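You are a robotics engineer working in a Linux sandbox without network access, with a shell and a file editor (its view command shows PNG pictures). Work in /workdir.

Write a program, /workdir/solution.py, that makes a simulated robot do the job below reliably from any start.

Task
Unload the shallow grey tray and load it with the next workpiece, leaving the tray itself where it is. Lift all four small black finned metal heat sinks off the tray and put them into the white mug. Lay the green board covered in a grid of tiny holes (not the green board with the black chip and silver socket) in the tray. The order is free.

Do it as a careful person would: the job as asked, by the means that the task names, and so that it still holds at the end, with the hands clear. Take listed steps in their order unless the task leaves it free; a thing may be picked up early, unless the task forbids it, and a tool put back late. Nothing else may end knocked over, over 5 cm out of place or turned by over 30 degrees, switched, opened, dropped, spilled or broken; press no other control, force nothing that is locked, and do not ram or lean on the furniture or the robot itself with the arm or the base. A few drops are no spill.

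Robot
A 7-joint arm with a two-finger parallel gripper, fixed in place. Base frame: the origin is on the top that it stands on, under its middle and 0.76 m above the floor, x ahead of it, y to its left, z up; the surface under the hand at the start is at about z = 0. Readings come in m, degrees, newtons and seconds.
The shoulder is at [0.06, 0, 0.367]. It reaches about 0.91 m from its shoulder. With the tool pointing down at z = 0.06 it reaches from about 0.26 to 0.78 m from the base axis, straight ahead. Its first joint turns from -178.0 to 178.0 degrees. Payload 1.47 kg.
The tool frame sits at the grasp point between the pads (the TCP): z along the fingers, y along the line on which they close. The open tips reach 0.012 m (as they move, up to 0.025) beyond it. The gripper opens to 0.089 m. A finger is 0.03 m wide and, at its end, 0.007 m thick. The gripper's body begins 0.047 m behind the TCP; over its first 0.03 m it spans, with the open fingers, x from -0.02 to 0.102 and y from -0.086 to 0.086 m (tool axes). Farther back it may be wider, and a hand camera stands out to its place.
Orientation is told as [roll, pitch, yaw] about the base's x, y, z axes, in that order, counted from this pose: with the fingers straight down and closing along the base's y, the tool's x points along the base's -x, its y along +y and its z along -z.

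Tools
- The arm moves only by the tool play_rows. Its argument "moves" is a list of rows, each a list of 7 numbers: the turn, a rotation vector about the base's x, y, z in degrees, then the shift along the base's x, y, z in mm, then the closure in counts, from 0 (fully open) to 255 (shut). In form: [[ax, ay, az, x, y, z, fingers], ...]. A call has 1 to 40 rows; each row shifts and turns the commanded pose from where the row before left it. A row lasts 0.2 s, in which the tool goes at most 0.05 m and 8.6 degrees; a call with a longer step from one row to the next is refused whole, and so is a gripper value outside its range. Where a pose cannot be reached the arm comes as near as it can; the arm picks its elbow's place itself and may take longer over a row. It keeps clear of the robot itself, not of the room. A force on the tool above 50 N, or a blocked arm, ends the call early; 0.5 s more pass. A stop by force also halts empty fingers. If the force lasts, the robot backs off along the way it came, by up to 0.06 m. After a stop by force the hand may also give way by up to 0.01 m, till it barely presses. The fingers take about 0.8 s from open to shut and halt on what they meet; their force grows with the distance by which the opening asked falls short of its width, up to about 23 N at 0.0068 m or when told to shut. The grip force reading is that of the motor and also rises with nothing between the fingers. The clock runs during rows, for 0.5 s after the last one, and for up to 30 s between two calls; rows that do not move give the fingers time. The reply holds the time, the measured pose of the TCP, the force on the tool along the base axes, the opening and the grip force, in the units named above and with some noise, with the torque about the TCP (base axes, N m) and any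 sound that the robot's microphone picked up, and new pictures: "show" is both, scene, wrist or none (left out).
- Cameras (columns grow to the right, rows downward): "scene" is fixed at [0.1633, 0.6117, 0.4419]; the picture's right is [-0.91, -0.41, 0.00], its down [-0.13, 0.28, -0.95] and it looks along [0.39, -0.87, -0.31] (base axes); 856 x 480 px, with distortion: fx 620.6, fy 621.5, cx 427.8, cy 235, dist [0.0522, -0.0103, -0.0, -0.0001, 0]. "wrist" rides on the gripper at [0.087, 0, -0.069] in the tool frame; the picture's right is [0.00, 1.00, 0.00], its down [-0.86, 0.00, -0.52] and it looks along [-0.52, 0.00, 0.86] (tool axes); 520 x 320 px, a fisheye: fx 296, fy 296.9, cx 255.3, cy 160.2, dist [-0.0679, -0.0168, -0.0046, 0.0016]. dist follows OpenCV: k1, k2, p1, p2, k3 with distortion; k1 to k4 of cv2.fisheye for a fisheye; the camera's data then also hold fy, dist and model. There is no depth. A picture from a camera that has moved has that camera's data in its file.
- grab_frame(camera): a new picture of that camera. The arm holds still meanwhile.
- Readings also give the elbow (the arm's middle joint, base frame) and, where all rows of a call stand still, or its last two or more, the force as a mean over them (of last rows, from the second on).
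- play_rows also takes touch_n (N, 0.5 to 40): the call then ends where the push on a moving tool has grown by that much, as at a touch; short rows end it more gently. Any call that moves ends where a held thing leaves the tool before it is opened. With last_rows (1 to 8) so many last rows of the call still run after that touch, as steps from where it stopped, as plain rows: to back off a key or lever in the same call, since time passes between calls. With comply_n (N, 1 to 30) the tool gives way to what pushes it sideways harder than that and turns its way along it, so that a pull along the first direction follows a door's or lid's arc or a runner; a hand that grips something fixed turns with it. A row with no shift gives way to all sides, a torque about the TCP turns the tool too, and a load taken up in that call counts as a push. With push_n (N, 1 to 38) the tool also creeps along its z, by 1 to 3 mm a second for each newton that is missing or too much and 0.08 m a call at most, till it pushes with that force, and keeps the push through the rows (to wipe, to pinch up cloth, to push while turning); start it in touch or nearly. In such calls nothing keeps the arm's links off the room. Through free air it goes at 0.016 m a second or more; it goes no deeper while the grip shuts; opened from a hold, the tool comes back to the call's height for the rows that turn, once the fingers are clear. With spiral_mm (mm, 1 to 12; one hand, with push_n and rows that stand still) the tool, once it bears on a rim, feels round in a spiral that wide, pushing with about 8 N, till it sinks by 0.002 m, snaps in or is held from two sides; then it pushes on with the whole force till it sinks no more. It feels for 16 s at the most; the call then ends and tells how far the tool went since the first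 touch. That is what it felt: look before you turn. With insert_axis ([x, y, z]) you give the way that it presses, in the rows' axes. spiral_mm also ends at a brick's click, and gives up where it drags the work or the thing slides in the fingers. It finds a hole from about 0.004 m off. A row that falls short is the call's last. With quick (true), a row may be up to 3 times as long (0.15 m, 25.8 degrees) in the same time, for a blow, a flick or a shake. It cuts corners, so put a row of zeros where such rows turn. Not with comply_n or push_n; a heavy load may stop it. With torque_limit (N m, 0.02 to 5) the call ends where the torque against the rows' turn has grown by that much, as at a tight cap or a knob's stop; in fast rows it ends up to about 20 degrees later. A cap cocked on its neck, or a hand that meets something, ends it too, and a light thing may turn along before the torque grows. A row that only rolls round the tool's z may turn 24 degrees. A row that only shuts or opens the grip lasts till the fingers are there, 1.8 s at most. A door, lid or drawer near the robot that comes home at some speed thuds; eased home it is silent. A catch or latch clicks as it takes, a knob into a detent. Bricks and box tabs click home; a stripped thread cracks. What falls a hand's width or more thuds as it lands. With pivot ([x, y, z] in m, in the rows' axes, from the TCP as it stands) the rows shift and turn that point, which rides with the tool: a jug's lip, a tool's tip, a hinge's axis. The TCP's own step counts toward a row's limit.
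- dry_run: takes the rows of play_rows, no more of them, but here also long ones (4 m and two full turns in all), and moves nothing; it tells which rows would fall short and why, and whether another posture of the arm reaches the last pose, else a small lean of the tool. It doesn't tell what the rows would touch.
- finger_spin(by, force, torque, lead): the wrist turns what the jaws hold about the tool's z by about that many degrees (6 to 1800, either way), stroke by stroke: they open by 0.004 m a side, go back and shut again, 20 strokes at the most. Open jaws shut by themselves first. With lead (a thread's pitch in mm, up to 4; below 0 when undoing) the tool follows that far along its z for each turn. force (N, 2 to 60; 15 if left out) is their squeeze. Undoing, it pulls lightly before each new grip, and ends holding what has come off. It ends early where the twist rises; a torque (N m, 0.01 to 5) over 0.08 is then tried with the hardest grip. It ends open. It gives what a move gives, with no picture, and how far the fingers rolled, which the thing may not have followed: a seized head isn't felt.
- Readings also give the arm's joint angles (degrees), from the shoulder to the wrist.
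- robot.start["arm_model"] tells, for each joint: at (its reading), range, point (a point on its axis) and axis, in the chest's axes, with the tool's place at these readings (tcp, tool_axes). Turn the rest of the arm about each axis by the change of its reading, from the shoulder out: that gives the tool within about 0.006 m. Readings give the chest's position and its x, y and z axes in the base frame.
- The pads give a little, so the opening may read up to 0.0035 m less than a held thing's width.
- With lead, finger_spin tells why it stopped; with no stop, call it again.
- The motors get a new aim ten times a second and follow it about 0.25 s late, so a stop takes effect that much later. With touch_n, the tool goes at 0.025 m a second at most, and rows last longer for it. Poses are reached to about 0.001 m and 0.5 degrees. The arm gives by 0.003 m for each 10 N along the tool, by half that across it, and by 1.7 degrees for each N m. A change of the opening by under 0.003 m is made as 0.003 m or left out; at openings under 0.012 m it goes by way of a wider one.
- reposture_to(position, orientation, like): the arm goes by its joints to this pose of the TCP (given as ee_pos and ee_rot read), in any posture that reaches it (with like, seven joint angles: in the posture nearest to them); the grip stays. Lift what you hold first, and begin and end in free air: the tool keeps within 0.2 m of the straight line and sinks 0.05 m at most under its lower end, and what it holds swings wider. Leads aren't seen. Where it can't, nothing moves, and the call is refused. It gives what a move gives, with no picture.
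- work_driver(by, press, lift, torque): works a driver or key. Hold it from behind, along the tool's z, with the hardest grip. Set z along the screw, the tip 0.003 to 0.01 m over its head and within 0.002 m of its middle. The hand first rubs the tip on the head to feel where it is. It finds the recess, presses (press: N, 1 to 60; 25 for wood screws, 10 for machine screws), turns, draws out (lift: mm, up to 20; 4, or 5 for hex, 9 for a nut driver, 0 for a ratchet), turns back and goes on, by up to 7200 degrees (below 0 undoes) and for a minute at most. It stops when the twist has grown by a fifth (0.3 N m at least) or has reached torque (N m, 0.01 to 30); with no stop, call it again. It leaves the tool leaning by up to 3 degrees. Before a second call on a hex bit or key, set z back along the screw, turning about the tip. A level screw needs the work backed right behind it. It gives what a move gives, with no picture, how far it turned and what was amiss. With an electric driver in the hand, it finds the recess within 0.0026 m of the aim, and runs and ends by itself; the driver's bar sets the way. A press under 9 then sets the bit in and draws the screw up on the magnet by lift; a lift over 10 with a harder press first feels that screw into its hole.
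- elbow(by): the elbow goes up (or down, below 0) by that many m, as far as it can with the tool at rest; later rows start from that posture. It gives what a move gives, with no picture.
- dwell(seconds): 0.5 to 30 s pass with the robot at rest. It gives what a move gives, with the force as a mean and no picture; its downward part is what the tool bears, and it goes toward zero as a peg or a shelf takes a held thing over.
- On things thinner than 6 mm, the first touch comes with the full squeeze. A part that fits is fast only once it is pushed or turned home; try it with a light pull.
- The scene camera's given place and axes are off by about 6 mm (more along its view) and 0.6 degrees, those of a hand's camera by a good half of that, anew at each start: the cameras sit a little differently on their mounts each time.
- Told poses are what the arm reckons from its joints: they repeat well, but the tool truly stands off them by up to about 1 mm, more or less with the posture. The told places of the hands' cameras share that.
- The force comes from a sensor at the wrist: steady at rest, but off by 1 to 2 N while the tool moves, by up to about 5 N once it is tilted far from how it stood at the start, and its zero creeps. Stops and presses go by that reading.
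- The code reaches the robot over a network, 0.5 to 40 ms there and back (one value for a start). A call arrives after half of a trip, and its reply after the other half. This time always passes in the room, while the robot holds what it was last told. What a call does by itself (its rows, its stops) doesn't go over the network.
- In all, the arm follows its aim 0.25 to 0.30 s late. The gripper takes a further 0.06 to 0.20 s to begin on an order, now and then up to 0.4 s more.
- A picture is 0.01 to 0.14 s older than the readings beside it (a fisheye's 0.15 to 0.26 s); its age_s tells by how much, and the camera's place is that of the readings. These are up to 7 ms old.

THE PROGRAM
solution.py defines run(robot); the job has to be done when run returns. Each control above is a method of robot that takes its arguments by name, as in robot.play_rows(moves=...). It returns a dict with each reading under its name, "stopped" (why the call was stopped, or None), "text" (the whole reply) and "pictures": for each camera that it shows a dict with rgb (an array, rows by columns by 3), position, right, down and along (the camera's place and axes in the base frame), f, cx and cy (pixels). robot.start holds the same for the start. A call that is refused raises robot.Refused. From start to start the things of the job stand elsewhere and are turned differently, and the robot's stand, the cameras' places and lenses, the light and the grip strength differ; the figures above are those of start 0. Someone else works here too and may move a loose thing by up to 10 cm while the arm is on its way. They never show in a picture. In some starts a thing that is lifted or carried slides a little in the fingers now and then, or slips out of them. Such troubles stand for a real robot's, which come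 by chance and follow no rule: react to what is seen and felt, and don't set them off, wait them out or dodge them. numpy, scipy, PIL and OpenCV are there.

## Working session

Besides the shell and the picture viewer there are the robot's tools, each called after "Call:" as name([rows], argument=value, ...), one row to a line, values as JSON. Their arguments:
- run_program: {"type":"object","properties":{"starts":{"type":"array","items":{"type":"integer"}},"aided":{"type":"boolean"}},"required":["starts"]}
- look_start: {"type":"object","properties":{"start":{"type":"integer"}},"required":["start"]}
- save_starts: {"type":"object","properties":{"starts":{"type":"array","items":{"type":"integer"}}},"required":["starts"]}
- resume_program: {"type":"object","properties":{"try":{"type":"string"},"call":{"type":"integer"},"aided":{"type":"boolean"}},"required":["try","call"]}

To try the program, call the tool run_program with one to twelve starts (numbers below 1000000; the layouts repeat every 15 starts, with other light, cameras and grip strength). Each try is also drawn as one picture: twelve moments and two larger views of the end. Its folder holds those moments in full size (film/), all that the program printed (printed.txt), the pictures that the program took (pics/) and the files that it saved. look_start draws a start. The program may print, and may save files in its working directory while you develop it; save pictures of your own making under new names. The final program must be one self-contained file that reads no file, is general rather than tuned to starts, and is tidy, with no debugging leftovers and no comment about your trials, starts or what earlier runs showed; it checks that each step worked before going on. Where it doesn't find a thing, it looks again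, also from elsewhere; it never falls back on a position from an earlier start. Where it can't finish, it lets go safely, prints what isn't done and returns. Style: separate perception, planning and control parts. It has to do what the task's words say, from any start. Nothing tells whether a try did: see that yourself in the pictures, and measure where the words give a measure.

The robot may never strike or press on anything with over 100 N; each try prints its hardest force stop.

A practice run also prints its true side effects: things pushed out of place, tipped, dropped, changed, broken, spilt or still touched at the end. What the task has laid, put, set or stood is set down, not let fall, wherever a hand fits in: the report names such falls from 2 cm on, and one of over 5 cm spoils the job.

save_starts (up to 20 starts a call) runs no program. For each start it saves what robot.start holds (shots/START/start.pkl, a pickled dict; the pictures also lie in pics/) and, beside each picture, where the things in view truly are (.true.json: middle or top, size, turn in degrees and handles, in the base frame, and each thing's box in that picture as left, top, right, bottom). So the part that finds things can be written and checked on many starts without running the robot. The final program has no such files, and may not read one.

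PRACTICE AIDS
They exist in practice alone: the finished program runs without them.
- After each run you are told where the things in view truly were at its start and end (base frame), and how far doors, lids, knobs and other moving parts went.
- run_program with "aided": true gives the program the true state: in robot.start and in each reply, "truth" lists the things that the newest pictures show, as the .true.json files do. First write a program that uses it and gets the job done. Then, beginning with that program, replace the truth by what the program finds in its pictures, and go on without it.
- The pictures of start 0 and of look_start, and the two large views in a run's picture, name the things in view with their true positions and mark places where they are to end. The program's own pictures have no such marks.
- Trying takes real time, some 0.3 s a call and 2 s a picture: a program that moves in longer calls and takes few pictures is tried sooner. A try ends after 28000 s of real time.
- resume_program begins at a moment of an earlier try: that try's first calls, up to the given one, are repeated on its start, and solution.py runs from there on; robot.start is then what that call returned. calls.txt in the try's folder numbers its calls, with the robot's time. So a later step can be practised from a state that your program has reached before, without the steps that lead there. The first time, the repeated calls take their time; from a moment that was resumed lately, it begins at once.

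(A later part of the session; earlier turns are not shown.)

```bash
cd /workdir && cat src/32_plan* src/40_control*
```

```text
# ---------------------------------------------------------------------------
# Planning: views and grasps
# ---------------------------------------------------------------------------

class Bench:
    """The directions at the workplace: ahead from the shoulder to the tray, and front, across
    that towards the open room, where the scene camera stands."""

    def __init__(self, shoulder, tray, scene_camera):
        self.ahead = bearing(tray - shoulder)
        self.handed = np.sign((scene_camera - shoulder) @ heading(self.ahead + 90))
        self.front = self.ahead + 90 * self.handed

    def awkwardness(self, camera_side):
        """Least with the hand camera towards the front, where it has room; the wrist's
        range ends a little beyond that."""
        angle = self.handed * wrap(camera_side - self.ahead)
        return abs(angle - 65) / 90 + 10 * (angle > 118 or angle < -135)


def view_pose(mount, target, camera_side, distance, slant):
    """The hand's pose that aims its camera at a target, slant degrees off the vertical."""
    built_in = np.degrees(np.arccos(mount.rotation[2, 2]))
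    rotation = hand_rotation(camera_side, lean_towards(camera_side, built_in - slant))
    return Pose(target - rotation @ (mount.position + distance * mount.rotation[:, 2]), rotation)


def clearance(hand, opening, obstacles):
    """The gap between points and the hand as it comes down to a pose, a few strays left aside."""
    local = hand.to_local(obstacles)
    x, y, z = local[:, 0], np.abs(local[:, 1]), local[:, 2]
    half, tip = opening / 2, finger_reach(opening)
    parts = [(-0.015, 0.015, half, half + 0.007, tip),
             (-0.015, 0.015, half, half + 0.0135, tip - 0.010),
             (-0.018, 0.018, 0.0, half + 0.035, tip - 0.046),
             (-0.040, 0.102, 0.0, half + 0.050, -0.047)]
    gaps = np.min([np.max([x0 - x, x - x1, y0 - y, y - y1, z - z1], axis=0)
                   for x0, x1, y0, y1, z1 in parts], axis=0)
    return np.partition(gaps, 3)[3]


def obstacle_points(tray, mug, sinks):
    rings = [tray.to_world(tray_ring(-margin, TRAY_RIM)) for margin in (0.0, 0.004)]
    rings += [mug.to_world(circle(MUG_RADIUS, z)) for z in np.linspace(0.015, MUG_HEIGHT, 9)]
    block = box_corners(*np.outer(SINK_HALF, np.linspace(-1, 1, 5)))
    return np.concatenate(rings + [sink.to_world(block) for sink in sinks])


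def outside_of(pose, half_size, points):
    return points[np.any(np.abs(pose.to_local(points)) > half_size, axis=1)]


@dataclass(frozen=True)
class Grasp:
    """widths bound the opening at which the fingers hold the thing; held is its pose in them."""
    pose: Pose
    opening: float
    widths: tuple
    cost: float
    held: Pose


def sink_grasps(sink, obstacles, bench, kinematics):
    """Grasps across the heat sink's upper part; those at the front of the bench come first."""
    *level_axes, upright_axis = np.argsort(np.abs(sink.rotation[2]))
    top = sink.position + SINK_HALF[upright_axis] * UP
    for axis, end, askew in product(level_axes, (90, 270), (0, -22, 22)):
        side = bearing(sink.rotation[:, axis]) + end + askew
        closing = heading(side + 90)
        mismatch = np.degrees(np.arccos(min(1.0, abs(closing @ sink.rotation[:, axis]))))
        for gap, depth, lean in product((0.007, 0.004), (0.012, 0.007), (0, -22, 22)):
            opening = 2 * (sink_extent(sink, closing) + gap)
            pose = Pose(top + (finger_reach(opening) - depth) * UP, hand_rotation(side))
            pivot = top - depth / 2 * UP
            pose = kinematics.within_reach(pose.turned_about(pivot, lean_towards(side, lean)), pivot)
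            if pose is not None:
                crowding = max(0.0, 0.003 - clearance(pose, opening, obstacles)) / 0.001
                cost = (crowding + bench.awkwardness(side) + abs(lean) / 20 + mismatch / 12
                        - 60 * (gap + depth) - 5 * top @ heading(bench.front))
                yield Grasp(pose, opening, (0.012, 0.035), cost, sink.seen_from(pose))


def board_grasps(board, obstacles, bench, kinematics):
    """Face up, the board is pinched by a pin header, a little askew, so that the closing pads
    swing it towards the front, out from under what lies behind it. Face down, it is taken by
    its ends."""
    offsets = (0.0, -0.014, 0.014, -0.027, 0.027)
    if board.rotation[2, 2] > 0:
        holds = [(x, y, HEADER_HEIGHT) for x, y in product((-HEADER_X, HEADER_X), offsets)]
        width, widths, along_axis = 0.002, (0.0012, 0.006), 1
    else:
        board = Pose(board.position, board.rotation @ FACE_DOWN)
        holds = [(x, 0.0, 0.0) for x in offsets]
        width, widths, along_axis = 2 * BOARD_HALF[1], (0.055, 0.07), 0
    opening, down, depth = width + 0.012, -board.rotation[:, 2], finger_reach(width) - 0.0075
    for hold, end in product(np.array(holds), (-1, 1)):
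        top = board.to_world(hold)
        twist = 5 * along_axis * np.sign(np.cross(top - board.position, heading(bench.front))[2])
        along = turn(twist * down) @ (end * board.rotation[:, along_axis])
        upright = Pose(top, np.array([along, np.cross(down, along), down]).T).backed(depth)
        outward = bearing(top - kinematics.shoulder)
        askew = wrap(board.yaw - outward, 180)
        pose = kinematics.within_reach(upright, top, outward + askew * (abs(askew) < 30), 0.008)
        if pose is not None:
            crowding = max(0.0, 0.002 - clearance(pose, opening, obstacles)) / 0.001
            uneven = width * abs(pose.rotation[:, 1] @ down) / 0.004
            cost = (crowding + uneven + bench.awkwardness(bearing(along))
                    + abs(hold[along_axis]) / 0.015 - 10 * kinematics.slack(upright))
            rotation = board.seen_from(pose).squared(np.array([0, 1, 0]), 45).rotation
            yield Grasp(pose, opening, widths, cost, Pose(depth * UP - rotation @ hold, rotation))


def way_out(board, obstacles, bench):
    """A short shift after which the board can go straight up past what overhangs it."""
    slides = [distance * heading(bench.front + angle)
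              for distance, angle in product((0.007, 0.015, 0.03, 0.045), range(0, 360, 30))]
    above = obstacles[:, 2] - board.position[2]

    def hits(slide, headroom):
        within = np.abs(board.shifted(slide).to_local(obstacles)[:, :2]) < BOARD_HALF + 0.002
        return np.sum(np.all(within, axis=1) & (above > 0.003) & (above < headroom))

    return 0.004 * UP + min(slides, key=lambda slide: hits(slide / 2, 0.013) + hits(slide, np.inf)
                            + 1000 * np.linalg.norm(slide - slides[0]))


def laying_pose(tray, held, bench):
    """The hand's pose that lays a board, held as given, flat in the middle of the tray."""
    rotations = [turn(UP * (tray.yaw + angle)) @ held.rotation.T for angle in (90, 270)]
    rotation = min(rotations, key=lambda r: bench.awkwardness(side_and_lean(r)[0]))
    return Pose(tray.position + (TRAY_FLOOR + BOARD_TOP) * UP - rotation @ held.position, rotation)


# ---------------------------------------------------------------------------
# Control
# ---------------------------------------------------------------------------

class Setback(Exception):
    """A step did not work; it may be tried again."""


class Slipped(Setback):
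    """What the hand held has left it."""


def hand_pose(readings):
    rotation = Rotation.from_euler("xyz", readings["ee_rot"], degrees=True).as_matrix()
    return Pose(np.array(readings["ee_pos"], float), rotation @ TOOL_DOWN)


class Arm:
    """Moves of the hand and its fingers, each checked against the readings."""

    def __init__(self, robot):
        self.robot, self.readings = robot, robot.start
        self.kinematics = Kinematics(robot.start)
        self.closure = 0
        self.held_width = None

    @property
    def pose(self):
        return hand_pose(self.readings)

    @property
    def opening(self):
        return self.readings["opening"]

    def rows_to(self, goal, step):
        """A straight way to a pose; the hand rolls the way that keeps its wrist in range."""
        here = self.pose
        (side, lean), (goal_side, goal_lean) = map(side_and_lean, (here.rotation, goal.rotation))
        roll = wrap(goal_side - side)
        sweep = wrap(bearing(goal.position) - bearing(here.position))
        wrist = self.readings["joint angles"][6] + sweep - roll
        if abs(wrist) > 185:
            roll += 360 * np.sign(wrist)
        shift = goal.position - here.position
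        count = int(max(np.linalg.norm(shift) / step,
                        (abs(roll) + np.linalg.norm(goal_lean - lean)) / 8)) + 1
        rotations = [hand_rotation(side + roll * t, lean + (goal_lean - lean) * t)
                     for t in np.linspace(0, 1, count + 1)]
        return [[*turn_vector(b @ a.T).tolist(), *(1000 * shift / count).tolist(), self.closure]
                for a, b in zip(rotations, rotations[1:])]

    def play(self, rows, **options):
        """Run rows; tells whether they were stopped."""
        for first in range(0, len(rows), 40):
            self.readings = self.robot.play_rows(moves=rows[first:first + 40], **options)
            self.check_hold()
            if self.readings["stopped"]:
                return True
        return False

    def check_hold(self):
        if self.held_width is None:
            return
        gone = "left the tool" in (self.readings["stopped"] or "")
        if gone or self.opening < 0.5 * self.held_width:
            self.held_width = None
            raise Slipped("it slipped out of the fingers")

    def move(self, goal, step=0.04):
        """Go to a pose through free air."""
        for tolerance in (0.003, 0.008):
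            if self.play(self.rows_to(goal, step)):
                raise Setback(f"the arm was stopped: {self.readings['stopped']}")
            if np.linalg.norm(goal.position - self.pose.position) < tolerance:
                return
        raise Setback("the arm can't reach the place")

    def travel(self, goal, height, step=0.04):
        """Go to a pose, keeping above a height on the way."""
        here = self.pose
        if flat_distance(here.position, goal.position) > 0.03:
            for pose in (here, goal):
                if pose.position[2] < height - 0.01:
                    self.move(Pose(at_height(pose.position, height), pose.rotation), step)
        self.move(goal, step)

    def feel(self, goal, force, step=0.004):
        """Go slowly towards a pose till something is touched; tells how much of the way is left."""
        self.play(self.rows_to(goal, step), touch_n=force)
        return float(np.linalg.norm(goal.position - self.pose.position))

    def set_opening(self, width):
        self.held_width = None
        closure = int(np.clip(round(255 * (1 - width / 0.0895)), 0, 255)) if width < FULL_OPENING else 0
        if closure != self.closure:
            self.closure = closure
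            self.play([[0, 0, 0, 0, 0, 0, closure]])

    def grip(self, least, most):
        """Shut the fingers; tells whether they hold something of such a width."""
        self.set_opening(0.0)
        if least < self.opening < most:
            self.held_width = self.opening
        return self.held_width is not None

    def rest(self):
        self.readings = self.robot.dwell(seconds=0.5)
        self.check_hold()

    def swing_elbow(self, aside):
        """Keep the elbow out to one side, where it is clear of things above the bench."""
        shoulder = self.kinematics.shoulder
        wanted = 0.125 + min(0.0, (self.pose.position - shoulder) @ aside / 2)
        swung = (np.array(self.readings["elbow"]) - shoulder) @ aside > wanted - 0.045
        if not swung and self.kinematics.slack(self.pose) > 0.1:
            joints = self.kinematics.posture(self.pose, aside, wanted)
            self.readings = self.robot.reposture_to(
                position=self.readings["ee_pos"], orientation=self.readings["ee_rot"],
                like=joints.tolist())


class Cameras:
    """Takes pictures, with the hand camera's place corrected once it has been measured."""

    def __init__(self, arm):
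        self.arm = arm
        self.mount = told_camera(arm.robot.start["pictures"]["wrist"]).seen_from(arm.pose)
        self.shift, self.frames = None, []

    def grab(self, name):
        return self.arm.robot.grab_frame(camera=name)["pictures"][name]

    def scene(self):
        data = self.grab("scene")
        return Picture(data, told_camera(data))

    def hand(self, held_corners=None):
        self.arm.rest()
        data, hand = self.grab("wrist"), self.arm.pose
        if self.shift is None and self.arm.opening > FULL_OPENING - 0.001:
            self.frames.append((data, hand))
            self.shift = camera_shift(self.frames) if len(self.frames) >= 3 else None
        camera = told_camera(data)
        if self.shift is not None:
            camera = camera.shifted(camera.rotation @ self.shift)
        picture = Picture(data, camera)
        for corners in finger_boxes(self.arm.opening) + ([] if held_corners is None else [held_corners]):
            picture.hide(hand.to_world(corners))
        return picture
```

```bash
cd /workdir && cat src/50_job*; cat dev/build.sh dev/inject.sh dev/tail.py
```

```text
# ---------------------------------------------------------------------------
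# The job
# ---------------------------------------------------------------------------

SINK_COUNT = 4
HIGH, LOW = 0.155, 0.09
HELD_SINK = box_corners((-0.017, 0.017), (-0.016, 0.016), (0.008, 0.040))


class Job:
    def __init__(self, robot):
        self.arm = Arm(robot)
        self.cameras = Cameras(self.arm)
        self.kinematics = self.arm.kinematics
        self.bench = self.tray = self.mug = None
        self.first_picture = self.held = None
        self.sinks_in_mug, self.tray_empty, self.board_laid = 0, False, False
        self.slips, self.misses, self.setbacks = [], [], 0

    # Looking

    def look(self, target, side, distance, slant):
        pose = view_pose(self.cameras.mount, target, side, distance, slant)
        pose = self.kinematics.within_reach(pose, target, margin=0.02)
        if pose is None:
            raise Setback("the arm can't reach a place to look from")
        self.arm.set_opening(FULL_OPENING)
        self.arm.travel(pose, HIGH)
        if self.bench is not None:
            self.arm.swing_elbow(heading(self.bench.front))
        return self.cameras.hand()

    def look_down(self, place, distance):
        """Look from as steeply above as can be done with the wrist well bent."""
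        shoulder = self.kinematics.shoulder
        slant = np.clip(100 * (0.82 - flat_distance(place, shoulder)), 0, 28)
        return self.look(place, bearing(place - shoulder), distance, slant)

    def survey(self, picture):
        """The picture just taken and two more from places a little apart, for seeing depth."""
        pictures, first = [picture], self.arm.pose
        for angle in (self.bench.ahead + 180, self.bench.front):
            self.arm.move(first.shifted(0.04 * heading(angle)))
            pictures.append(self.cameras.hand())
        return pictures

    def discover_tray(self):
        """Find the tray in the scene picture or by looking round, and confirm it from above."""
        shoulder, scene = self.kinematics.shoulder, self.cameras.scene()
        facing = bearing(self.arm.pose.position - shoulder)
        places = [tray.position for tray in find_trays(scene, np.zeros(3), 0.85)[:2]]
        places += [shoulder + 0.48 * heading(facing + angle) for angle in (0, 30, -30)]
        for place in places:
            place = at_height(place, 0.0)
            trays = find_trays(self.look(place, bearing(place - shoulder), 0.33, 20), place, 0.3)
            if trays:
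                self.tray = trays[0]
                self.bench = Bench(shoulder, self.tray.position, scene.camera.position)
                return
        raise Setback("the tray was not found")

    def look_at_tray(self):
        """Find the tray again, looking across it; gives the picture."""
        for distance, offset in ((0.26, 0.0), (0.33, 0.0), (0.33, 0.1), (0.33, -0.1)):
            side = self.bench.ahead + wrap(self.tray.yaw + 90 - self.bench.ahead, 180)
            target = self.tray.position + offset * heading(self.bench.ahead)
            picture = self.look(target, side, distance, 23)
            trays = find_trays(picture, self.tray.position, 0.2)
            if trays:
                moved = flat_distance(trays[0].position, self.tray.position) > 0.03
                self.tray = trays[0]
                if not moved:
                    return picture
        raise Setback("the tray was not found again")

    def measure_camera(self):
        """Show the open fingers against different backgrounds, till the camera is measured."""
        for angle in (-45, 45, -90, 0, 90):
            if self.cameras.shift is None:
                target = self.tray.position + 0.08 * heading(self.bench.ahead)
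                self.look(target, self.bench.ahead + angle, 0.28, 15)

    def discover_mug(self):
        """Find the mug roughly, in the scene picture or else from above the tray."""
        mugs = find_mugs(self.cameras.scene(), self.tray.position, 0.5)
        for offset in (0.1, 0.25, -0.05):
            if not mugs and self.arm.held_width is None:
                target = (self.tray.position + offset * heading(self.bench.ahead)
                          - 0.15 * heading(self.bench.front))
                mugs = find_mugs(self.look(target, self.bench.front, 0.33, 35), target, 0.3)
        if not mugs:
            raise Setback("the mug was not found")
        self.mug = Pose.level(at_height(mugs[0].position, 0.0))

    def prepare(self):
        self.discover_tray()
        self.look_at_tray()
        self.measure_camera()
        self.discover_mug()

    # Grasping

    def untried(self, grasps):
        """The best grasp, counting against those that have missed at this place."""
        def cost(grasp):
            return grasp.cost + 2.5 * sum(
                flat_distance(miss.position, grasp.pose.position) < 0.012
                and np.trace(miss.rotation.T @ grasp.pose.rotation) > 2.5 for miss in self.misses)

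        best = min(grasps, key=cost, default=None)
        if best is None:
            raise Setback("it lies out of reach")
        return best

    def give_up(self, grasp, reason):
        self.misses.append(grasp.pose)
        self.arm.set_opening(grasp.opening)
        self.arm.move(grasp.pose.backed(0.1), 0.02)
        raise Setback(reason)

    def approach(self, grasp):
        """Come down along the fingers to just short of the grasp."""
        self.arm.travel(grasp.pose.backed(0.1), HIGH)
        self.arm.set_opening(grasp.opening)
        if self.arm.feel(grasp.pose.backed(0.03), 4.0, 0.005) > 0.005:
            self.give_up(grasp, "something is in the hand's way")

    def take(self, grasp):
        if self.arm.feel(grasp.pose, 3.0, 0.003) > 0.008 or not self.arm.grip(*grasp.widths):
            self.give_up(grasp, "the grasp missed")
        self.held = grasp.held

    # The heat sinks

    def search_sinks(self, picture, in_tray):
        """Search closely for heat sinks that may have fallen anywhere; gives them and the clutter
        round them. One counts if its place in the tray's picture is black within the tray or
        has grown darker, or else if it fits very well."""
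        def is_sink(fit):
            place = fit.pose.position
            darker = brightness_at(self.first_picture, place) - brightness_at(picture, place)
            return darker > 0.6 or black_on(self.tray, picture, place) or fit.quality > 0.88

        places = darkened_places(self.first_picture, picture, at_height(self.tray.position, 0.015), 0.3)
        places += [sink.position for sink in in_tray] + self.slips[-1:] + [self.tray.position]
        for place, side in product(places, (self.bench.front, self.bench.ahead)):
            place = at_height(place, 0.015)
            pictures = self.survey(self.look(place, side, 0.22, 22))
            fits = [fit for fit in loose_sink_fits(pictures, place) if is_sink(fit)
                    and flat_distance(fit.pose.position, self.mug.position) > MUG_RADIUS]
            sinks = [sink.squared(UP, 14) for sink in ranked(fits, 0.55, 0.6)]
            if sinks:
                return sinks, relief(pictures, place, 0.12)
        return [], None

    def pick_sink(self, sinks, clutter):
        """Take whichever heat sink is easiest to get at."""
        grasps = []
        for sink in sinks:
            obstacles = np.r_[obstacle_points(self.tray, self.mug, [s for s in sinks if s is not sink]),
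                              outside_of(sink, SINK_HALF + 0.004, clutter)]
            grasps += sink_grasps(sink, obstacles, self.bench, self.kinematics)
        grasp = self.untried(grasps)
        self.approach(grasp)
        sink = grasp.held.placed_in(grasp.pose)
        seen = sink_seen_again(self.cameras.hand(), sink)
        if seen is None:
            self.give_up(grasp, "the heat sink is no longer where it was seen")
        closing = grasp.pose.rotation[:, 1]
        offset = (seen.position - sink.position) @ closing * closing
        self.take(replace(grasp, pose=grasp.pose.shifted(offset)))
        self.arm.move(self.arm.pose.backed(0.04), 0.008)

    def over_mug(self, height):
        pose = Pose(at_height(self.mug.position, height), hand_rotation(self.bench.front))
        pose = self.kinematics.within_reach(pose, at_height(self.mug.position, MUG_HEIGHT), margin=0.005)
        if pose is None:
            raise Setback("the mug stands out of reach")
        return pose

    def aim_at_mug(self):
        """Bring the hand over the mug as it stands now."""
        for _ in range(5):
            self.arm.travel(self.over_mug(HIGH), HIGH, 0.03)
            mugs = find_mugs(self.cameras.hand(HELD_SINK), self.mug.position, 0.15)
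            if not mugs:
                self.arm.move(self.arm.pose.shifted(0.12 * heading(self.bench.front)), 0.03)
                self.discover_mug()
                continue
            moved = flat_distance(mugs[0].position, self.mug.position) > 0.015
            self.mug = mugs[0]
            if not moved:
                return
        raise Setback("the mug was not found under the hand")

    def put_sink_in_mug(self):
        """Lower the heat sink as deep as the hand fits in, and let go of it there."""
        for _ in range(3):
            self.aim_at_mug()
            self.arm.move(self.over_mug(0.14), 0.015)
            self.arm.feel(self.over_mug(0.074), 2.0)
            fit = mug_fit(self.cameras.hand(HELD_SINK), self.mug)
            inside = (self.arm.pose.position[2] < 0.103 and fit.quality > 0.35
                      and flat_distance(fit.pose.position, self.arm.pose.position) < 0.02)
            if inside:
                self.arm.set_opening(self.arm.opening + 0.0045)
                self.sinks_in_mug += 1
            self.arm.move(self.over_mug(HIGH), 0.02)
            if inside:
                return
        raise Setback("the hand did not get into the mug")

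    def unload_one(self):
        """Tells whether there may be more to do."""
        if self.arm.held_width is None:
            picture = self.look_at_tray()
            self.first_picture = self.first_picture or picture
            sinks, clutter = sinks_on(self.tray, picture), np.empty((0, 3))
            self.tray_empty = not sinks
            if len(sinks) < SINK_COUNT - self.sinks_in_mug or (sinks and self.setbacks > 1):
                sinks, clutter = self.search_sinks(picture, sinks)
            if not sinks:
                return False
            self.pick_sink(sinks, clutter)
        self.put_sink_in_mug()
        return True

    # The board

    def locate_board(self):
        """Search the bench for the board; gives its pose and close pictures of it."""
        ahead, front = heading(self.bench.ahead), heading(self.bench.front)
        places = self.slips[-1:] + [self.tray.position + along * ahead + across * front for along, across
                                    in ((0.28, 0), (0.05, 0), (0.38, 0), (0.25, -0.08), (-0.1, 0))]
        for place in places:
            place = at_height(place, 0.012)
            spots = [b.position for b in find_boards(self.look_down(place, 0.3), place, 0.26, 0.62)[:2]]
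            for spot in spots or [place]:
                spot = at_height(spot, 0.012)
                pictures = self.survey(self.look_down(spot, 0.21))
                boards = ranked([board_fit(pictures, board) for picture in pictures
                                 for board in find_boards(picture, spot, 0.12, 0.5)[:2]], 0.68, 0.6)
                if boards:
                    return boards[0], pictures
        raise Setback("the perforated board was not found")

    def pick_board(self):
        board, pictures = self.locate_board()
        clutter = outside_of(board, np.r_[BOARD_HALF + 0.006, 0.012], relief(pictures, board.position, 0.1))
        obstacles = np.r_[obstacle_points(self.tray, self.mug, []), clutter]
        grasp = self.untried(board_grasps(board.squared(UP, 8), obstacles, self.bench, self.kinematics))
        self.arm.move(grasp.pose.backed(0.1))
        fit = board_fit([pictures[0], self.cameras.hand()], board)
        if fit.quality < 0.6:
            self.give_up(grasp, "the board is no longer where it was seen")
        board = fit.pose.squared(UP, 8)
        grasp = self.untried(board_grasps(board, obstacles, self.bench, self.kinematics))
        self.approach(grasp)
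        self.take(grasp)
        self.arm.move(self.arm.pose.shifted(way_out(board, obstacles, self.bench)), 0.004)
        self.arm.move(self.arm.pose.at_height(LOW), 0.012)

    def lay_board(self):
        corners = self.held.to_world(box_corners(*np.outer(BOARD_HALF + 0.004, [-1, 1]), [-0.01, 0.01]))
        pose = laying_pose(self.tray, self.held, self.bench)
        for aside, height in ((0.0, LOW), (0.0, HIGH), (0.1, HIGH), (-0.1, HIGH)):
            self.arm.travel(pose.shifted(aside * heading(self.bench.ahead)).at_height(height), LOW, 0.025)
            picture = self.cameras.hand(corners)
            trays = (ranked([tray_fit(picture, self.tray)], 0.55, 0.3)
                     or find_trays(picture, self.tray.position, 0.12))
            if trays:
                self.tray = trays[0]
                break
        else:
            raise Setback("the tray was not found again")
        pose = laying_pose(self.tray, self.held, self.bench)
        self.arm.travel(pose.shifted(0.025 * UP), LOW, 0.02)
        self.arm.feel(pose.shifted(-0.008 * UP), 2.0, 0.002)
        self.arm.set_opening(self.arm.opening + 0.0095)
        self.arm.move(self.arm.pose.backed(0.1), 0.02)

    def load_board(self):
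        """Tells whether there may be more to do."""
        if self.arm.held_width is None:
            self.pick_board()
        self.lay_board()
        picture = self.look_at_tray()
        boards = find_boards(picture, self.tray.position + (TRAY_FLOOR + BOARD_TOP) * UP, 0.08, 0.4)
        self.board_laid = bool(boards) and within_tray(self.tray, boards[0].to_world(BOARD_CORNERS), 0.003)
        return not self.board_laid

    # Keeping at it

    def repeat(self, step, tries):
        """Run a step till it has no more to do, going on after setbacks."""
        self.slips, self.misses, self.setbacks = [], [], 0
        for _ in range(tries):
            try:
                if not step():
                    break
                self.setbacks = 0
            except (Setback, self.arm.robot.Refused) as setback:
                print(f"Setback: {setback}.")
                self.setbacks += 1
                if isinstance(setback, Slipped):
                    self.slips.append(self.arm.pose.position)
                self.get_clear()
        self.let_go()

    def get_clear(self):
        pose = self.arm.pose
        if pose.position[2] < 0.115:
            self.arm.play(self.arm.rows_to(pose.backed(0.115 - pose.position[2]), 0.02))

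    def let_go(self):
        """Set down whatever is still in the hand, over the tray if that can be reached."""
        if self.arm.held_width is None:
            return
        with suppress(Setback):
            self.arm.travel(Pose(at_height(self.tray.position, LOW), self.arm.pose.rotation), HIGH)
        with suppress(Setback):
            self.arm.feel(Pose(at_height(self.arm.pose.position, 0.02), self.arm.pose.rotation), 2.0)
        self.arm.set_opening(self.arm.opening + 0.008)
        self.get_clear()

    def report(self):
        if self.sinks_in_mug < SINK_COUNT:
            print(f"Not done: only {self.sinks_in_mug} of {SINK_COUNT} heat sinks are known to be in the mug.")
        if not self.board_laid:
            print("Not done: the perforated board is not in the tray.")


def run(robot):
    job = Job(robot)
    job.repeat(job.prepare, 3)
    if job.mug is not None:
        job.repeat(job.unload_one, 18)
    if job.tray_empty:
        job.repeat(job.load_board, 8)
    job.report()
#!/bin/bash
cd /workdir; cat src/*.py > solution.py; [ "$1" = dev ] && cat dev/tail.py >> solution.py; python -c "import ast;ast.parse(open('solution.py').read())"; wc -l solution.py
#!/bin/bash
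# inject.sh "(1,3,5,7)" "(1,)" seed [sinkspan] [boardspan]
cd /workdir; sed -i "s/^_DROPS=.*/_DROPS=dict(sink=$1,board=$2); _SPAN=dict(sink=${4:-(0.03,0.40)},board=${5:-(0.03,0.48)}); _SEED=$3; _AFTER=False/" dev/tail.py; dev/build.sh dev


# ---- development recorder ----
import pickle as _pk, traceback as _tb
_DROPS=dict(sink=(1,4),board=(1,2)); _SPAN=dict(sink=(0.07,0.40),board=(0.04,0.46)); _SEED=7; _AFTER=False
_LOG=[]; _EV=[]; _ST={}
def _fmt(v):
    if isinstance(v,Pose): return f"P({v.position[0]:.4f},{v.position[1]:.4f},{v.position[2]:.4f} y{v.yaw:.0f} t{np.degrees(np.arccos(np.clip(abs(v.rotation[2,2]),0,1))):.0f})"
    if isinstance(v,Fit): return f"F({_fmt(v.pose)} q{v.quality:.2f} v{v.visible:.2f})"
    if isinstance(v,(list,tuple)): return '['+' '.join(map(_fmt,v))+']'
    if isinstance(v,np.ndarray): return str(np.round(v,4)) if v.size<8 else 'arr'
    if isinstance(v,float): return f"{v:.4f}"
    if isinstance(v,Picture): return 'pic'
    if 'Grasp' in type(v).__name__: return f"G({_fmt(v.pose)} o{v.opening:.3f} c{v.cost:.2f})"
    return str(v)[:60]
def _ev(s): _EV.append(f"[{_ST.get('n',0)} t{_ST.get('s',{}).get('clock',0):.0f} p{len(_LOG)-1}] {s}")
class _Rec:
    def __init__(s,r): s.r=r; s.start=r.start; s.Refused=r.Refused; _ST['s']={k:v for k,v in r.start.items() if k!='pictures'}; _ST['n']=0
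    def __getattr__(s,n):
        def f(**k):
            hit=False
            if n=='play_rows' and _ST.get('drop') is not None:
                rows=k['moves']
                if rows[0][6]<255: _ST['drop']=None
                else:
                    for i,row in enumerate(rows):
                        _ST['drop']-=np.linalg.norm(row[3:6])/1000
                        if _ST['drop']<0:
                            c=int(255*(1-(_ST['s']['opening']+0.012)/0.0895)); hit=True; _ST['drop']=None
                            k=dict(moves=rows[:i]+[q[:6]+[c] for q in rows[i:i+2]]+[[0]*6+[c]]*3+[[0]*6+[255]]*5); break
            r=getattr(s.r,n)(**k); _ST['n']+=1
            if hit: r=dict(r,stopped='INJECTED the held thing left the tool')
            if n=='grab_frame':
                import sys; fr=sys._getframe(); names=[]
                while fr: names.append(fr.f_code.co_name); fr=fr.f_back
                tag=[x for x in names if x not in('f','grab','hand','scene','look','g','look_down')][0]
                _LOG.append(dict(tag=tag,cam=k['camera'],pic=r['pictures'][k['camera']],state=_ST['s'],truth=r.get('truth'),call=_ST['n']))
            elif 'ee_pos' in r:
                _ST['s']={a:b for a,b in r.items() if a!='pictures'}
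                if r.get('stopped') or n=='reposture_to': _ev(f"{n} {(r.get('stopped') or '')[:70]} at {np.round(r['ee_pos'],3)} o={r['opening']} elbow {np.round(r['elbow'],2)}")
            return r
        return f
def _spy(owner,name):
    o=owner[name] if isinstance(owner,dict) else getattr(owner,name)
    def g(*a,**k):
        import sys; top=sys._getframe(1).f_code.co_name
        r=o(*a,**k)
        if top not in('<listcomp>','sinks_on','find_sinks','find_mugs','find_boards','find_trays'): _ev(f"{name} -> {_fmt(r)}"+(f" o={a[0].opening}" if name=='grip' else ''))
        return r
    if isinstance(owner,dict): owner[name]=g
    else: setattr(owner,name,g)
for _n in 'tray_fit sink_seen_again sinks_on find_trays find_mugs darkened_places loose_sink_fits find_boards mug_fit board_fit camera_shift way_out'.split(): _spy(globals(),_n)
for _c,_n in ((Job,'untried'),(Job,'search_sinks'),(Job,'locate_board'),(Arm,'feel'),(Arm,'grip')): _spy(_c,_n)
_grip=Arm.grip
def _grip2(s,a,b):
    ok=_grip(s,a,b); kind='sink' if 0.01<a<0.04 else 'board'; _ST[kind]=_ST.get(kind,0)+ok
    rng=_ST.setdefault('rng',np.random.default_rng(int(abs(s.robot.start['pictures']['scene']['position'][0])*1e6)+_SEED))
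    if ok and _ST[kind] in _DROPS[kind]: _ST['drop']=rng.uniform(*_SPAN[kind])
    return ok
Arm.grip=_grip2
_rep=Job.report
def _rep2(s):
    _rep(s)
    if _AFTER and s.bench:
        s.look_down(s.tray.position+0.35*heading(s.bench.ahead)-0.05*heading(s.bench.front),0.3)
Job.report=_rep2
_print=print
def print(*a): _ev('PRINT '+' '.join(map(str,a))); _print(*a)
_run=run
def run(robot):
    try: _run(_Rec(robot))
    except Exception: _ev(_tb.format_exc()); raise
    finally:
        _ev('END'); _pk.dump(_LOG,open('log.pkl','wb')); open('events.txt','w').write('\n'.join(_EV)+'\n')
```

View /workdir/start0/pics/000_scene.png

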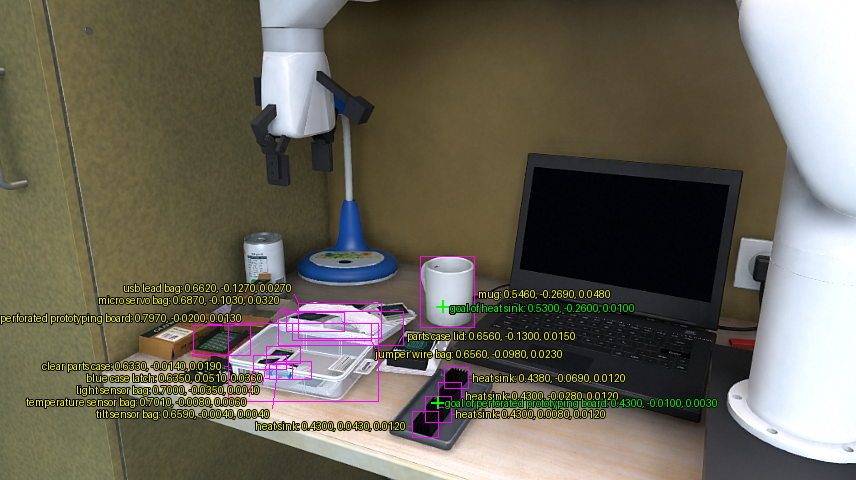

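```bash
cd /workdir && cat dev/load.py dev/surveys.py dev/ev.py dev/show.py dev/sum.py dev/sub.py; cat /tmp/g.py; ls runs
```

```text
import glob,pickle,json,time,sys
for f in sorted(glob.glob('/workdir/src/*.py')): exec(compile(open(f).read(),f,'exec'))
np.set_printoptions(precision=3,suppress=True,linewidth=200)
def hand_of(s): return Pose(np.array(s['ee_pos']),Rotation.from_euler('xyz',s['ee_rot'],degrees=True).as_matrix()@TOOL_DOWN)
def pic_of(l,err=None,hide=True):
    cam=told_camera(l['pic'])
    if l['cam']=='scene': return Picture(l['pic'],cam)
    if err is not None: cam=Pose(cam.to_world(err.position),cam.rotation@err.rotation)
    p=Picture(l['pic'],cam)
    if hide:
        for c in finger_boxes(l['state']['opening']): p.hide(hand_of(l['state']).to_world(c))
    return p
def truth(l,name): return [t for t in l['truth'] if name in t['name'] and (name!='tray' or 'top' in t)]
def rgb8(p): return np.clip(255*p.rgb**.7,0,255).astype(np.uint8)
def sheet(ims,cols,path='/tmp/c.png'):
    ims=list(ims)
    while len(ims)%cols: ims.append(ims[0]*0)
    cv2.imwrite(path,np.vstack([np.hstack(ims[i:i+cols]) for i in range(0,len(ims),cols)])[...,::-1])
def crop(p,pts,size=300,margin=12,col=(255,255,0),extra=None):
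    px=p.project(pts); c=(px.min(0)+px.max(0))/2; h=(px.max(0)-px.min(0)).max()/2+margin; k=size/(2*h)
    M=np.array([[k,0,size/2-k*c[0]],[0,k,size/2-k*c[1]]]); im=cv2.warpAffine(rgb8(p),M,(size,size),flags=cv2.INTER_CUBIC)
    for q in px@M[:,:2].T+M[:,2]: cv2.circle(im,tuple(int(round(v*16)) for v in q),14,col,-1,cv2.LINE_AA,4)
    if extra: cv2.putText(im,extra,(4,16),0,.5,(255,0,255),2)
    return im
def shift_of(L):
    return Pose.level(camera_shift([(l['pic'],hand_of(l['state'])) for l in L[:4]]))
def mugc(m): return at_height(np.array(m['centre'])-0.019*heading(m['yaw']),0)
def old_logs(): return {n:pickle.load(open(f'/workdir/runs/007_start{n}/log.pkl','rb')) for n in (0,1,3,4,5,6,7,8)}
def start_truth(n):
    T=[]
    for c in ('scene','wrist'):
        d=json.load(open(f'/workdir/shots/{n}/pics/000_{c}.true.json')); T+=d if isinstance(d,list) else d['things']
    return dict(truth=T)
def run_logs(*pats):
    for pat in pats:
        for d in sorted(glob.glob(f'/workdir/runs/{pat}')):
            L=pickle.load(open(d+'/log.pkl','rb')); W=[l for l in L if l['cam']=='wrist']
            for k in range(3,len(W)):
                s=camera_shift([(l['pic'],hand_of(l['state'])) for l in W[:k] if l['state']['opening']>0.088])
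                if s is not None: break
            yield d.split('/')[-1],L,Pose.level(s)
def true_tray(l):
    T=truth(l,'tray'); return Pose.level(at_height(T[0]['top'],0),T[0]['yaw']) if T else None
exec(open('/workdir/dev/load.py').read())
import os
def surveys(*pats):
    out=[]
    for pat in pats:
        cache=f"/tmp/surv_{pat.replace('*','X')}.pkl"
        if not os.path.exists(cache):
            res=[]
            for name,L,err in run_logs(pat):
                idx=[i for i,l in enumerate(L) if l['tag']=='survey']
                for k in range(0,len(idx)-2,3):
                    ls=[L[i] for i in idx[k:k+3]]
                    cam=told_camera(ls[0]['pic']); place=cam.position+0.21*cam.rotation[:,2]
                    T=[t for t in ls[0]['truth'] if 'sink' in t['name'] or 'perforated' in t['name']]
                    t=min(T,key=lambda t:flat_distance(t['centre'],place)) if T else None
                    res.append(dict(name=f"{name[:3]}_{name.split('start')[1]}_{idx[k]}",ls=ls,before=L[idx[k]-1],err=err.position,place=at_height(place,0.012),t=t,kind=t and ('sink' if 'sink' in t['name'] else 'board')))
            pickle.dump(res,open(cache,'wb'))
        out+=pickle.load(open(cache,'rb'))
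    return out
def pics(s): return [pic_of(l,Pose.level(s['err'])) for l in s['ls']]
"""python dev/ev.py 014_start0 from to : compact events"""
import sys,re
ev=open(f'/workdir/runs/{sys.argv[1]}/events.txt').read().splitlines(); a,b=int(sys.argv[2]),int(sys.argv[3])
for e in ev:
    m=re.match(r'\[(\d+) t\d+ p(-?\d+)\] (.*)',e)
    if m and a<=int(m[2])<=b and not re.match('find_trays|find_mugs|loose_sink|find_boards|board_fit' if len(sys.argv)<5 else 'xxx',m[3]): print(m[1],'p'+m[2],re.sub(r'play_rows |elbow.*|0\.(?=\d{4})|; the commanded.*? at','',m[3])[:150])
"""python dev/show.py 014_start0:3,4 014_start1:5 [cols]"""
exec(open('/workdir/dev/load.py').read())
ims=[]
for a in sys.argv[1:]:
    name,idx=a.split(':'); L=pickle.load(open(f'/workdir/runs/{name}/log.pkl','rb'))
    for i in map(int,idx.split(',')):
        l=L[i]; im=cv2.resize(rgb8(pic_of(l)),(442,272)); cv2.putText(im,f"{name} {i} {l['tag']}",(4,14),0,.45,(255,0,255),1); ims.append(im)
sheet(ims,3)
"""Short digest of a batch: python dev/sum.py 011"""
exec(open('/workdir/dev/load.py').read())
import re
for d in sorted(glob.glob(f'/workdir/runs/{sys.argv[1]}_start*'),key=lambda d:int(d.split('start')[-1])):
    ev=open(d+'/events.txt').read().splitlines(); L=pickle.load(open(d+'/log.pkl','rb'))
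    car=[t for l in L for t in l['truth'] or [] if 'carton' in t['name']]
    q=[re.findall(r'q(\d\.\d+)',e)[0] for e in ev if 'board_fit' in e]
    print(d.split('_')[-1],'repost',sum('reposture' in e for e in ev),'minj6',round(min(l['state']['joint angles'][5] for l in L[3:])),'boardq',q,
          'carton',(round(1000*np.linalg.norm(np.subtract(car[-1]['centre'],car[0]['centre']))),round(wrap(car[-1]['yaw']-car[0]['yaw']))) if car else None)
    for e in ev:
        if ('PRINT' in e and 'slipped' not in e) or 'left the tool' in e or 'Trace' in e: print('    ',re.sub(r'play_rows|stopped in row|; the commanded pose is|elbow.*','',e)[:130])
def sub(p,*pairs):
    s=open(p).read()
    for a,b in zip(pairs[::2],pairs[1::2]):
        assert s.count(a)==1,(p,s.count(a),a)
        s=s.replace(a,b)
    open(p,'w').write(s)
exec(open('dev/surveys.py').read())
from multiprocessing import Pool
S=[s for s in surveys('013_start*') if s['kind']=='board']
def ctx(s):
    st=s['name'].split('_')[1]; start=pickle.load(open(f'shots/{st}/start.pkl','rb')); K=Kinematics(start); L=pickle.load(open(f"runs/{s['name'][:3]}_start{st}/log.pkl",'rb'))
    k=int(s['name'].split('_')[2]); tr=[true_tray(l) for l in L[:k+3] if true_tray(l)][-1]; mug=Pose.level(mugc([m for l in L for m in truth(l,'mug')][0]))
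    return K,tr,mug,Bench(K.shoulder,tr.position,np.array(start['pictures']['scene']['position']))
def one(s):
    P=pics(s); K,tr,mug,B=ctx(s); t0=time.time()
    bs=ranked([board_fit(P,b) for p in P for b in find_boards(p,s['place'],0.1,0.5)[:2]],0.67,0.6)
    txt=s['name'][4:].ljust(6)+f" t{s['t']['tilt']:<3}"
    if not bs: return txt+' none',None
    b=bs[0].squared(UP,8); R=outside_of(b,np.r_[BOARD_HALF+0.003,0.013],relief(P,b.position,0.1)); O=np.r_[obstacle_points(tr,mug,[]),R]
    G=sorted(board_grasps(b,O,B,K),key=lambda g:g.cost); g=G[0]; w=way_out(b,O,B)
    txt+=f" e{np.round(1000*(b.to_world([0,0,0.0018 if b.rotation[2,2]>0 else 0.0034])-s['t']['centre'])).astype(int)} c{g.cost:.1f},{G[1].cost:.1f} cl{1000*clearance(g.pose,g.opening,O):.0f} held{np.round(1000*g.held.position).astype(int)} side{wrap(side_and_lean(g.pose.rotation)[0]-B.ahead):.0f} out{np.round(1000*w@turn(UP*B.ahead)).astype(int)} {time.time()-t0:.0f}s"
    p=P[0]; tip=finger_reach(g.opening); pts=np.r_[[[x,sg*(g.opening/2+y),tip] for x in np.linspace(-.015,.015,8) for y in (0,0.007) for sg in (1,-1)]]
    return txt,crop(p,np.r_[g.pose.to_world(pts),b.to_world(BOARD_CORNERS)],size=210,margin=30,extra=s['name'][4:])
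if __name__=='__main__':
    with Pool(2) as pool: R=pool.map(one,S)
    print('\n'.join(r[0] for r in R)); sheet([r[1] for r,s in zip(R,S) if r[1] is not None and (s['t']['centre'][2]!=0.013 or s['name'][4:] in('15_49','0_22','1_22','2_22','4_23'))],6)
003_start2
004_start2
005_start2
006_start2
007_start0
007_start1
007_start3
007_start4
007_start5
007_start6
007_start7
007_start8
008_start0
008_start1
008_start2
009_start0
009_start1
009_start2
010_start10
010_start11
010_start12
010_start13
010_start14
010_start15
010_start16
010_start17
010_start18
010_start9
011_start17
011_start3
011_start30
011_start4
011_start5
011_start6
012_start0
012_start2
012_start3
012_start4
012_start7
013_start0
013_start1
013_start10
013_start15
013_start2
013_start3
013_start4
013_start5
013_start6
013_start7
013_start8
013_start9
014_start0
014_start1
014_start2
014_start3
014_start4
014_start5
```

```bash
cd /workdir && grep -h "grip -> True" runs/01[0-4]_start*/events.txt | sed 's/.*o=//' | awk '{printf "%.4f\n",$1}' | sort -n | uniq -c | awk '{printf "%s:%s ",$2,$1}'; echo; grep -n "grip\|PRINT" runs/014_start3/events.txt | tail -22 | cut -c1-110
```

```text
0.0023:11 0.0024:14 0.0026:9 0.0027:9 0.0028:2 0.0029:7 0.0032:1 0.0035:1 0.0036:1 0.0040:1 0.0160:1 0.0226:4 0.0227:14 0.0228:36 0.0229:14 0.0230:4 0.0231:35 0.0232:27 0.0233:3 0.0248:1 0.0249:1 0.0250:3 0.0251:1 0.0252:8 0.0253:5 0.0276:1 0.0289:1 0.0556:1 0.0640:2 0.0645:1 
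13:[23 t32 p6] grip -> True o=0.0232
15:[26 t38 p6] PRINT Setback: it slipped out of the fingers.
22:[38 t59 p8] grip -> True o=0.0227
32:[61 t93 p12] grip -> True o=0.0227
42:[84 t126 p16] grip -> True o=0.0289
44:[87 t133 p16] PRINT Setback: it slipped out of the fingers.
55:[111 t164 p21] grip -> True o=0.0227
70:[146 t211 p28] PRINT Setback: the grasp missed.
82:[171 t246 p33] grip -> True o=0.0251
105:[208 t302 p41] grip -> True o=0.0027
108:[211 t308 p41] PRINT Setback: it slipped out of the fingers.
126:[233 t340 p46] grip -> True o=0.0645
129:[237 t349 p46] PRINT Setback: it slipped out of the fingers.
146:[261 t378 p51] grip -> True o=0.064
169:[296 t424 p58] grip -> False o=0.054
170:[299 t428 p58] PRINT Setback: the grasp missed.
187:[322 t458 p63] grip -> True o=0.064
210:[357 t505 p70] grip -> True o=0.0556
213:[358 t506 p70] PRINT Setback: it slipped out of the fingers.
272:[445 t621 p94] PRINT Setback: the perforated board was not found.
329:[530 t733 p118] PRINT Setback: the perforated board was not found.
330:[530 t733 p118] PRINT Not done: the perforated board is not in the tray.
```

```bash
cd /workdir && python dev/ev.py 014_start3 12 17 all; python dev/ev.py 014_start3 51 58 all; python dev/show.py 014_start3:13,15,16,52,53,54
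```

```text
59 p12 sink_seen_again -> P(3600,3195,0115 y46 t0)
60 p12 feel -> 0009
61 p12 grip -> True o=0227
66 p13 find_mugs -> [P(5933,2271,0000 y0 t0)]
68 p13 feel -> 0002
70 p14 mug_fit -> F(P(5941,2265,0000 y0 t0) q0.97 v0.49)
76 p15 find_trays -> [P(3455,3331,0000 y135 t0) P(3569,3217,0000 y135 t0)]
76 p15 sinks_on -> [P(3842,2952,0115 y45 t0) P(3135,3864,0115 y46 t0)]
76 p15 untried -> G(P(3135,3864,0314 y46 t0) o0.039 c-0.47)
80 p15 feel -> 0012
82 p16 sink_seen_again -> P(3195,3898,0115 y49 t0)
83 p16 feel -> 0016
84 p16 grip -> True o=0289
87 p16 INJECTED the held thing left the tool at [0.385 0.346 0.155] o=0.0 
87 p16 PRINT Setback: it slipped out of the fingers.
91 p17 find_trays -> [P(3484,3320,0000 y136 t0)]
91 p17 sinks_on -> [P(3869,2944,0115 y46 t0)]
91 p17 darkened_places -> [[3564 0.224  0.015 ]]
94 p17 reposture_to  at [0.35  0.229 0.137] o=0888 
256 p51 board_fit -> F(P(3743,3635,0153 y37 t4) q0.90 v1.00)
256 p51 untried -> G(P(3528,3473,0282 y37 t0) o0.075 c0.06)
259 p51 feel -> 0016
260 p51 feel -> 0012
261 p51 grip -> True o=0.064
261 p51 way_out -> [-0053  0046  0.004 ]
266 p52 tray_fit -> F(P(3487,3322,0000 y136 t0) q0.92 v0.71)
268 p52 stopped in row 9: the force on the tool changed by as much as was aske at [0.33  0.313 0.032] o=0.064 
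268 p52 feel -> 0191
275 p53 find_trays -> [P(3489,3323,0000 y136 t0)]
275 p53 find_boards -> [P(3837,4175,0243 y46 t0) P(3853,2923,0104 y43 t0) P(2654,3082,-0045 y45 t0) P(2969,3495,-0151 y51 t0) P(4279,2653,0277 y42 t0)]
278 p54 find_boards -> []
288 p57 find_boards -> [P(2794,3421,-0329 y50 t0) P(3855,2918,0097 y46 t0) P(3437,3086,-0215 y137 t0)]
288 p57 board_fit -> F(P(3100,3610,0095 y53 t42) q0.52 v1.00)
288 p57 board_fit -> F(P(3829,2886,0117 y49 t18) q0.54 v0.87)
288 p57 find_boards -> [P(3515,3262,0185 y-43 t0) P(4062,3705,-0263 y-131 t0) P(2801,3474,-0407 y50 t0) P(3815,2837,0009 y45 t0)]
288 p57 board_fit -> F(P(3501,3244,0109 y-43 t7) q0.71 v1.00)
288 p57 board_fit -> F(P(4083,3731,0013 y-138 t29) q0.58 v0.66)
288 p57 find_boards -> [P(3262,3636,0295 y48 t0)]
288 p57 board_fit -> F(P(3222,3615,0203 y50 t15) q0.50 v1.00)
288 p57 locate_board -> [P(3501,3244,0109 y-43 t7) [pic pic pic]]
288 p57 untried -> G(P(3501,3244,0238 y137 t0) o0.075 c2.76)
291 p58 board_fit -> F(P(3499,3248,0114 y-44 t6) q0.65 v1.00)
291 p58 untried -> G(P(3499,3248,0243 y136 t0) o0.075 c2.64)
294 p58 feel -> 0018
295 p58 stopped in row 11: the force on the tool changed by as much as was ask at [0.35  0.325 0.029] o=0748 
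295 p58 feel -> 0048
296 p58 grip -> False o=0.054
299 p58 PRINT Setback: the grasp missed.
```

View /tmp/c.png

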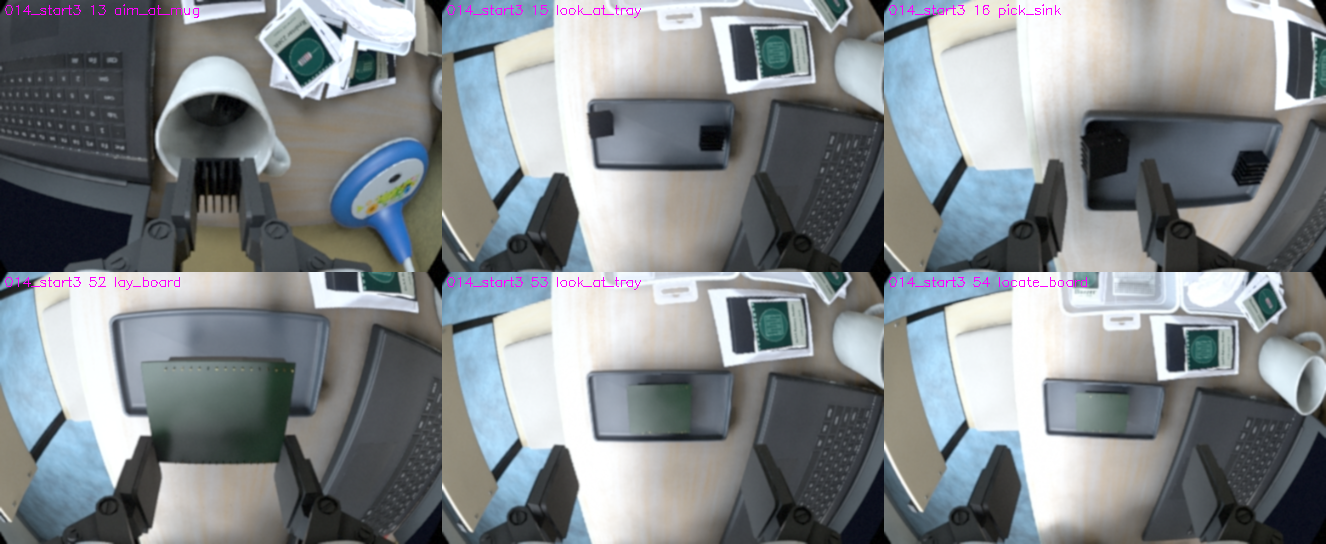

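```bash
cd /workdir && cat dev/moves.py; grep -H "no longer" runs/01[0-4]*/events.txt | cut -c1-120; grep -h "find_boards" runs/01[01]*/events.txt | tail -5 | cut -c1-200; ls runs/010_start9; cat runs/010_start9/calls.txt | head -30
```

```text
"""Which things moved between pictures: python dev/moves.py 011_start5 [mm]"""
exec(open('/workdir/dev/load.py').read())
for d in sys.argv[1].split(','):
    L=pickle.load(open(f'/workdir/runs/{d}/log.pkl','rb')); last={}; thr=float(sys.argv[2])/1000 if len(sys.argv)>2 else 0.002
    for i,l in enumerate(L):
        for t in l['truth'] or []:
            if 'centre' not in t or 'sink' in t['name']: continue
            c=np.array(t['centre']); k=t['name']
            if k in last and np.linalg.norm(c-last[k][0])>thr and 'perfor' not in k: print(d,last[k][1],'->',i,l['tag'],k,np.round(1000*(c-last[k][0])))
            if k not in last or np.linalg.norm(c-last[k][0])>thr: last[k]=[c,i]
            last[k][1]=i
runs/010_start17/events.txt:[170 t237 p31] PRINT Setback: the board is no longer where it was seen.
runs/010_start17/events.txt:[181 t253 p34] PRINT Setback: the board is no longer where it was seen.
runs/010_start17/events.txt:[192 t270 p37] PRINT Setback: the board is no longer where it was seen.
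runs/010_start17/events.txt:[203 t287 p40] PRINT Setback: the board is no longer where it was seen.
runs/011_start17/events.txt:[67 t94 p14] PRINT Setback: the heat sink is no longer where it was seen.
runs/011_start6/events.txt:[69 t100 p15] PRINT Setback: the heat sink is no longer where it was seen.
runs/012_start0/events.txt:[36 t54 p8] PRINT Setback: the heat sink is no longer where it was seen.
runs/012_start3/events.txt:[38 t52 p9] PRINT Setback: the heat sink is no longer where it was seen.
runs/012_start4/events.txt:[59 t86 p12] PRINT Setback: the heat sink is no longer where it was seen.
runs/013_start0/events.txt:[50 t65 p12] PRINT the heat sink is no longer where it was seen
runs/013_start2/events.txt:[79 t100 p18] PRINT the heat sink is no longer where it was seen
runs/013_start5/events.txt:[71 t89 p16] PRINT the heat sink is no longer where it was seen
runs/013_start7/events.txt:[50 t60 p12] PRINT the heat sink is no longer where it was seen
runs/013_start9/events.txt:[82 t103 p19] PRINT the heat sink is no longer where it was seen
runs/013_start9/events.txt:[159 t206 p36] PRINT the board is no longer where it was seen
[111 t157 p22] find_boards -> [P(0.8973,-0.0188,0.0084 y9 t0)]
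[119 t164 p23] find_boards -> [P(0.6159,0.5860,-0.0019 y54 t0) P(0.6349,0.6508,0.0145 y47 t0)]
[123 t169 p24] find_boards -> [P(0.6134,0.5847,0.0079 y54 t0) P(0.6006,0.5931,-0.0423 y143 t0)]
[121 t173 p24] find_boards -> [P(0.8991,-0.0201,0.0014 y9 t0)]
[125 t180 p25] find_boards -> [P(0.8966,-0.0211,0.0088 y9 t0)]
calls.txt
events.txt
film
film.png
log.pkl
pics
printed.txt
solution.py
1 0.0 s grab_frame
2 5.9 s play_rows
3 6.9 s dwell
4 6.9 s grab_frame
5 8.2 s play_rows
6 9.2 s dwell
7 9.2 s grab_frame
8 11.7 s reposture_to
9 13.8 s play_rows
10 14.8 s dwell
11 14.8 s grab_frame
12 14.9 s grab_frame
13 19.4 s play_rows
14 20.4 s dwell
15 20.4 s grab_frame
16 23.8 s play_rows
17 24.8 s dwell
18 24.8 s grab_frame
19 28.6 s play_rows
20 29.4 s play_rows
21 30.4 s dwell
22 30.4 s grab_frame
23 31.9 s play_rows
24 32.7 s play_rows
25 34.1 s play_rows
26 36.2 s play_rows
27 37.4 s play_rows
28 38.8 s play_rows
29 40.2 s play_rows
30 42.9 s play_rows
```

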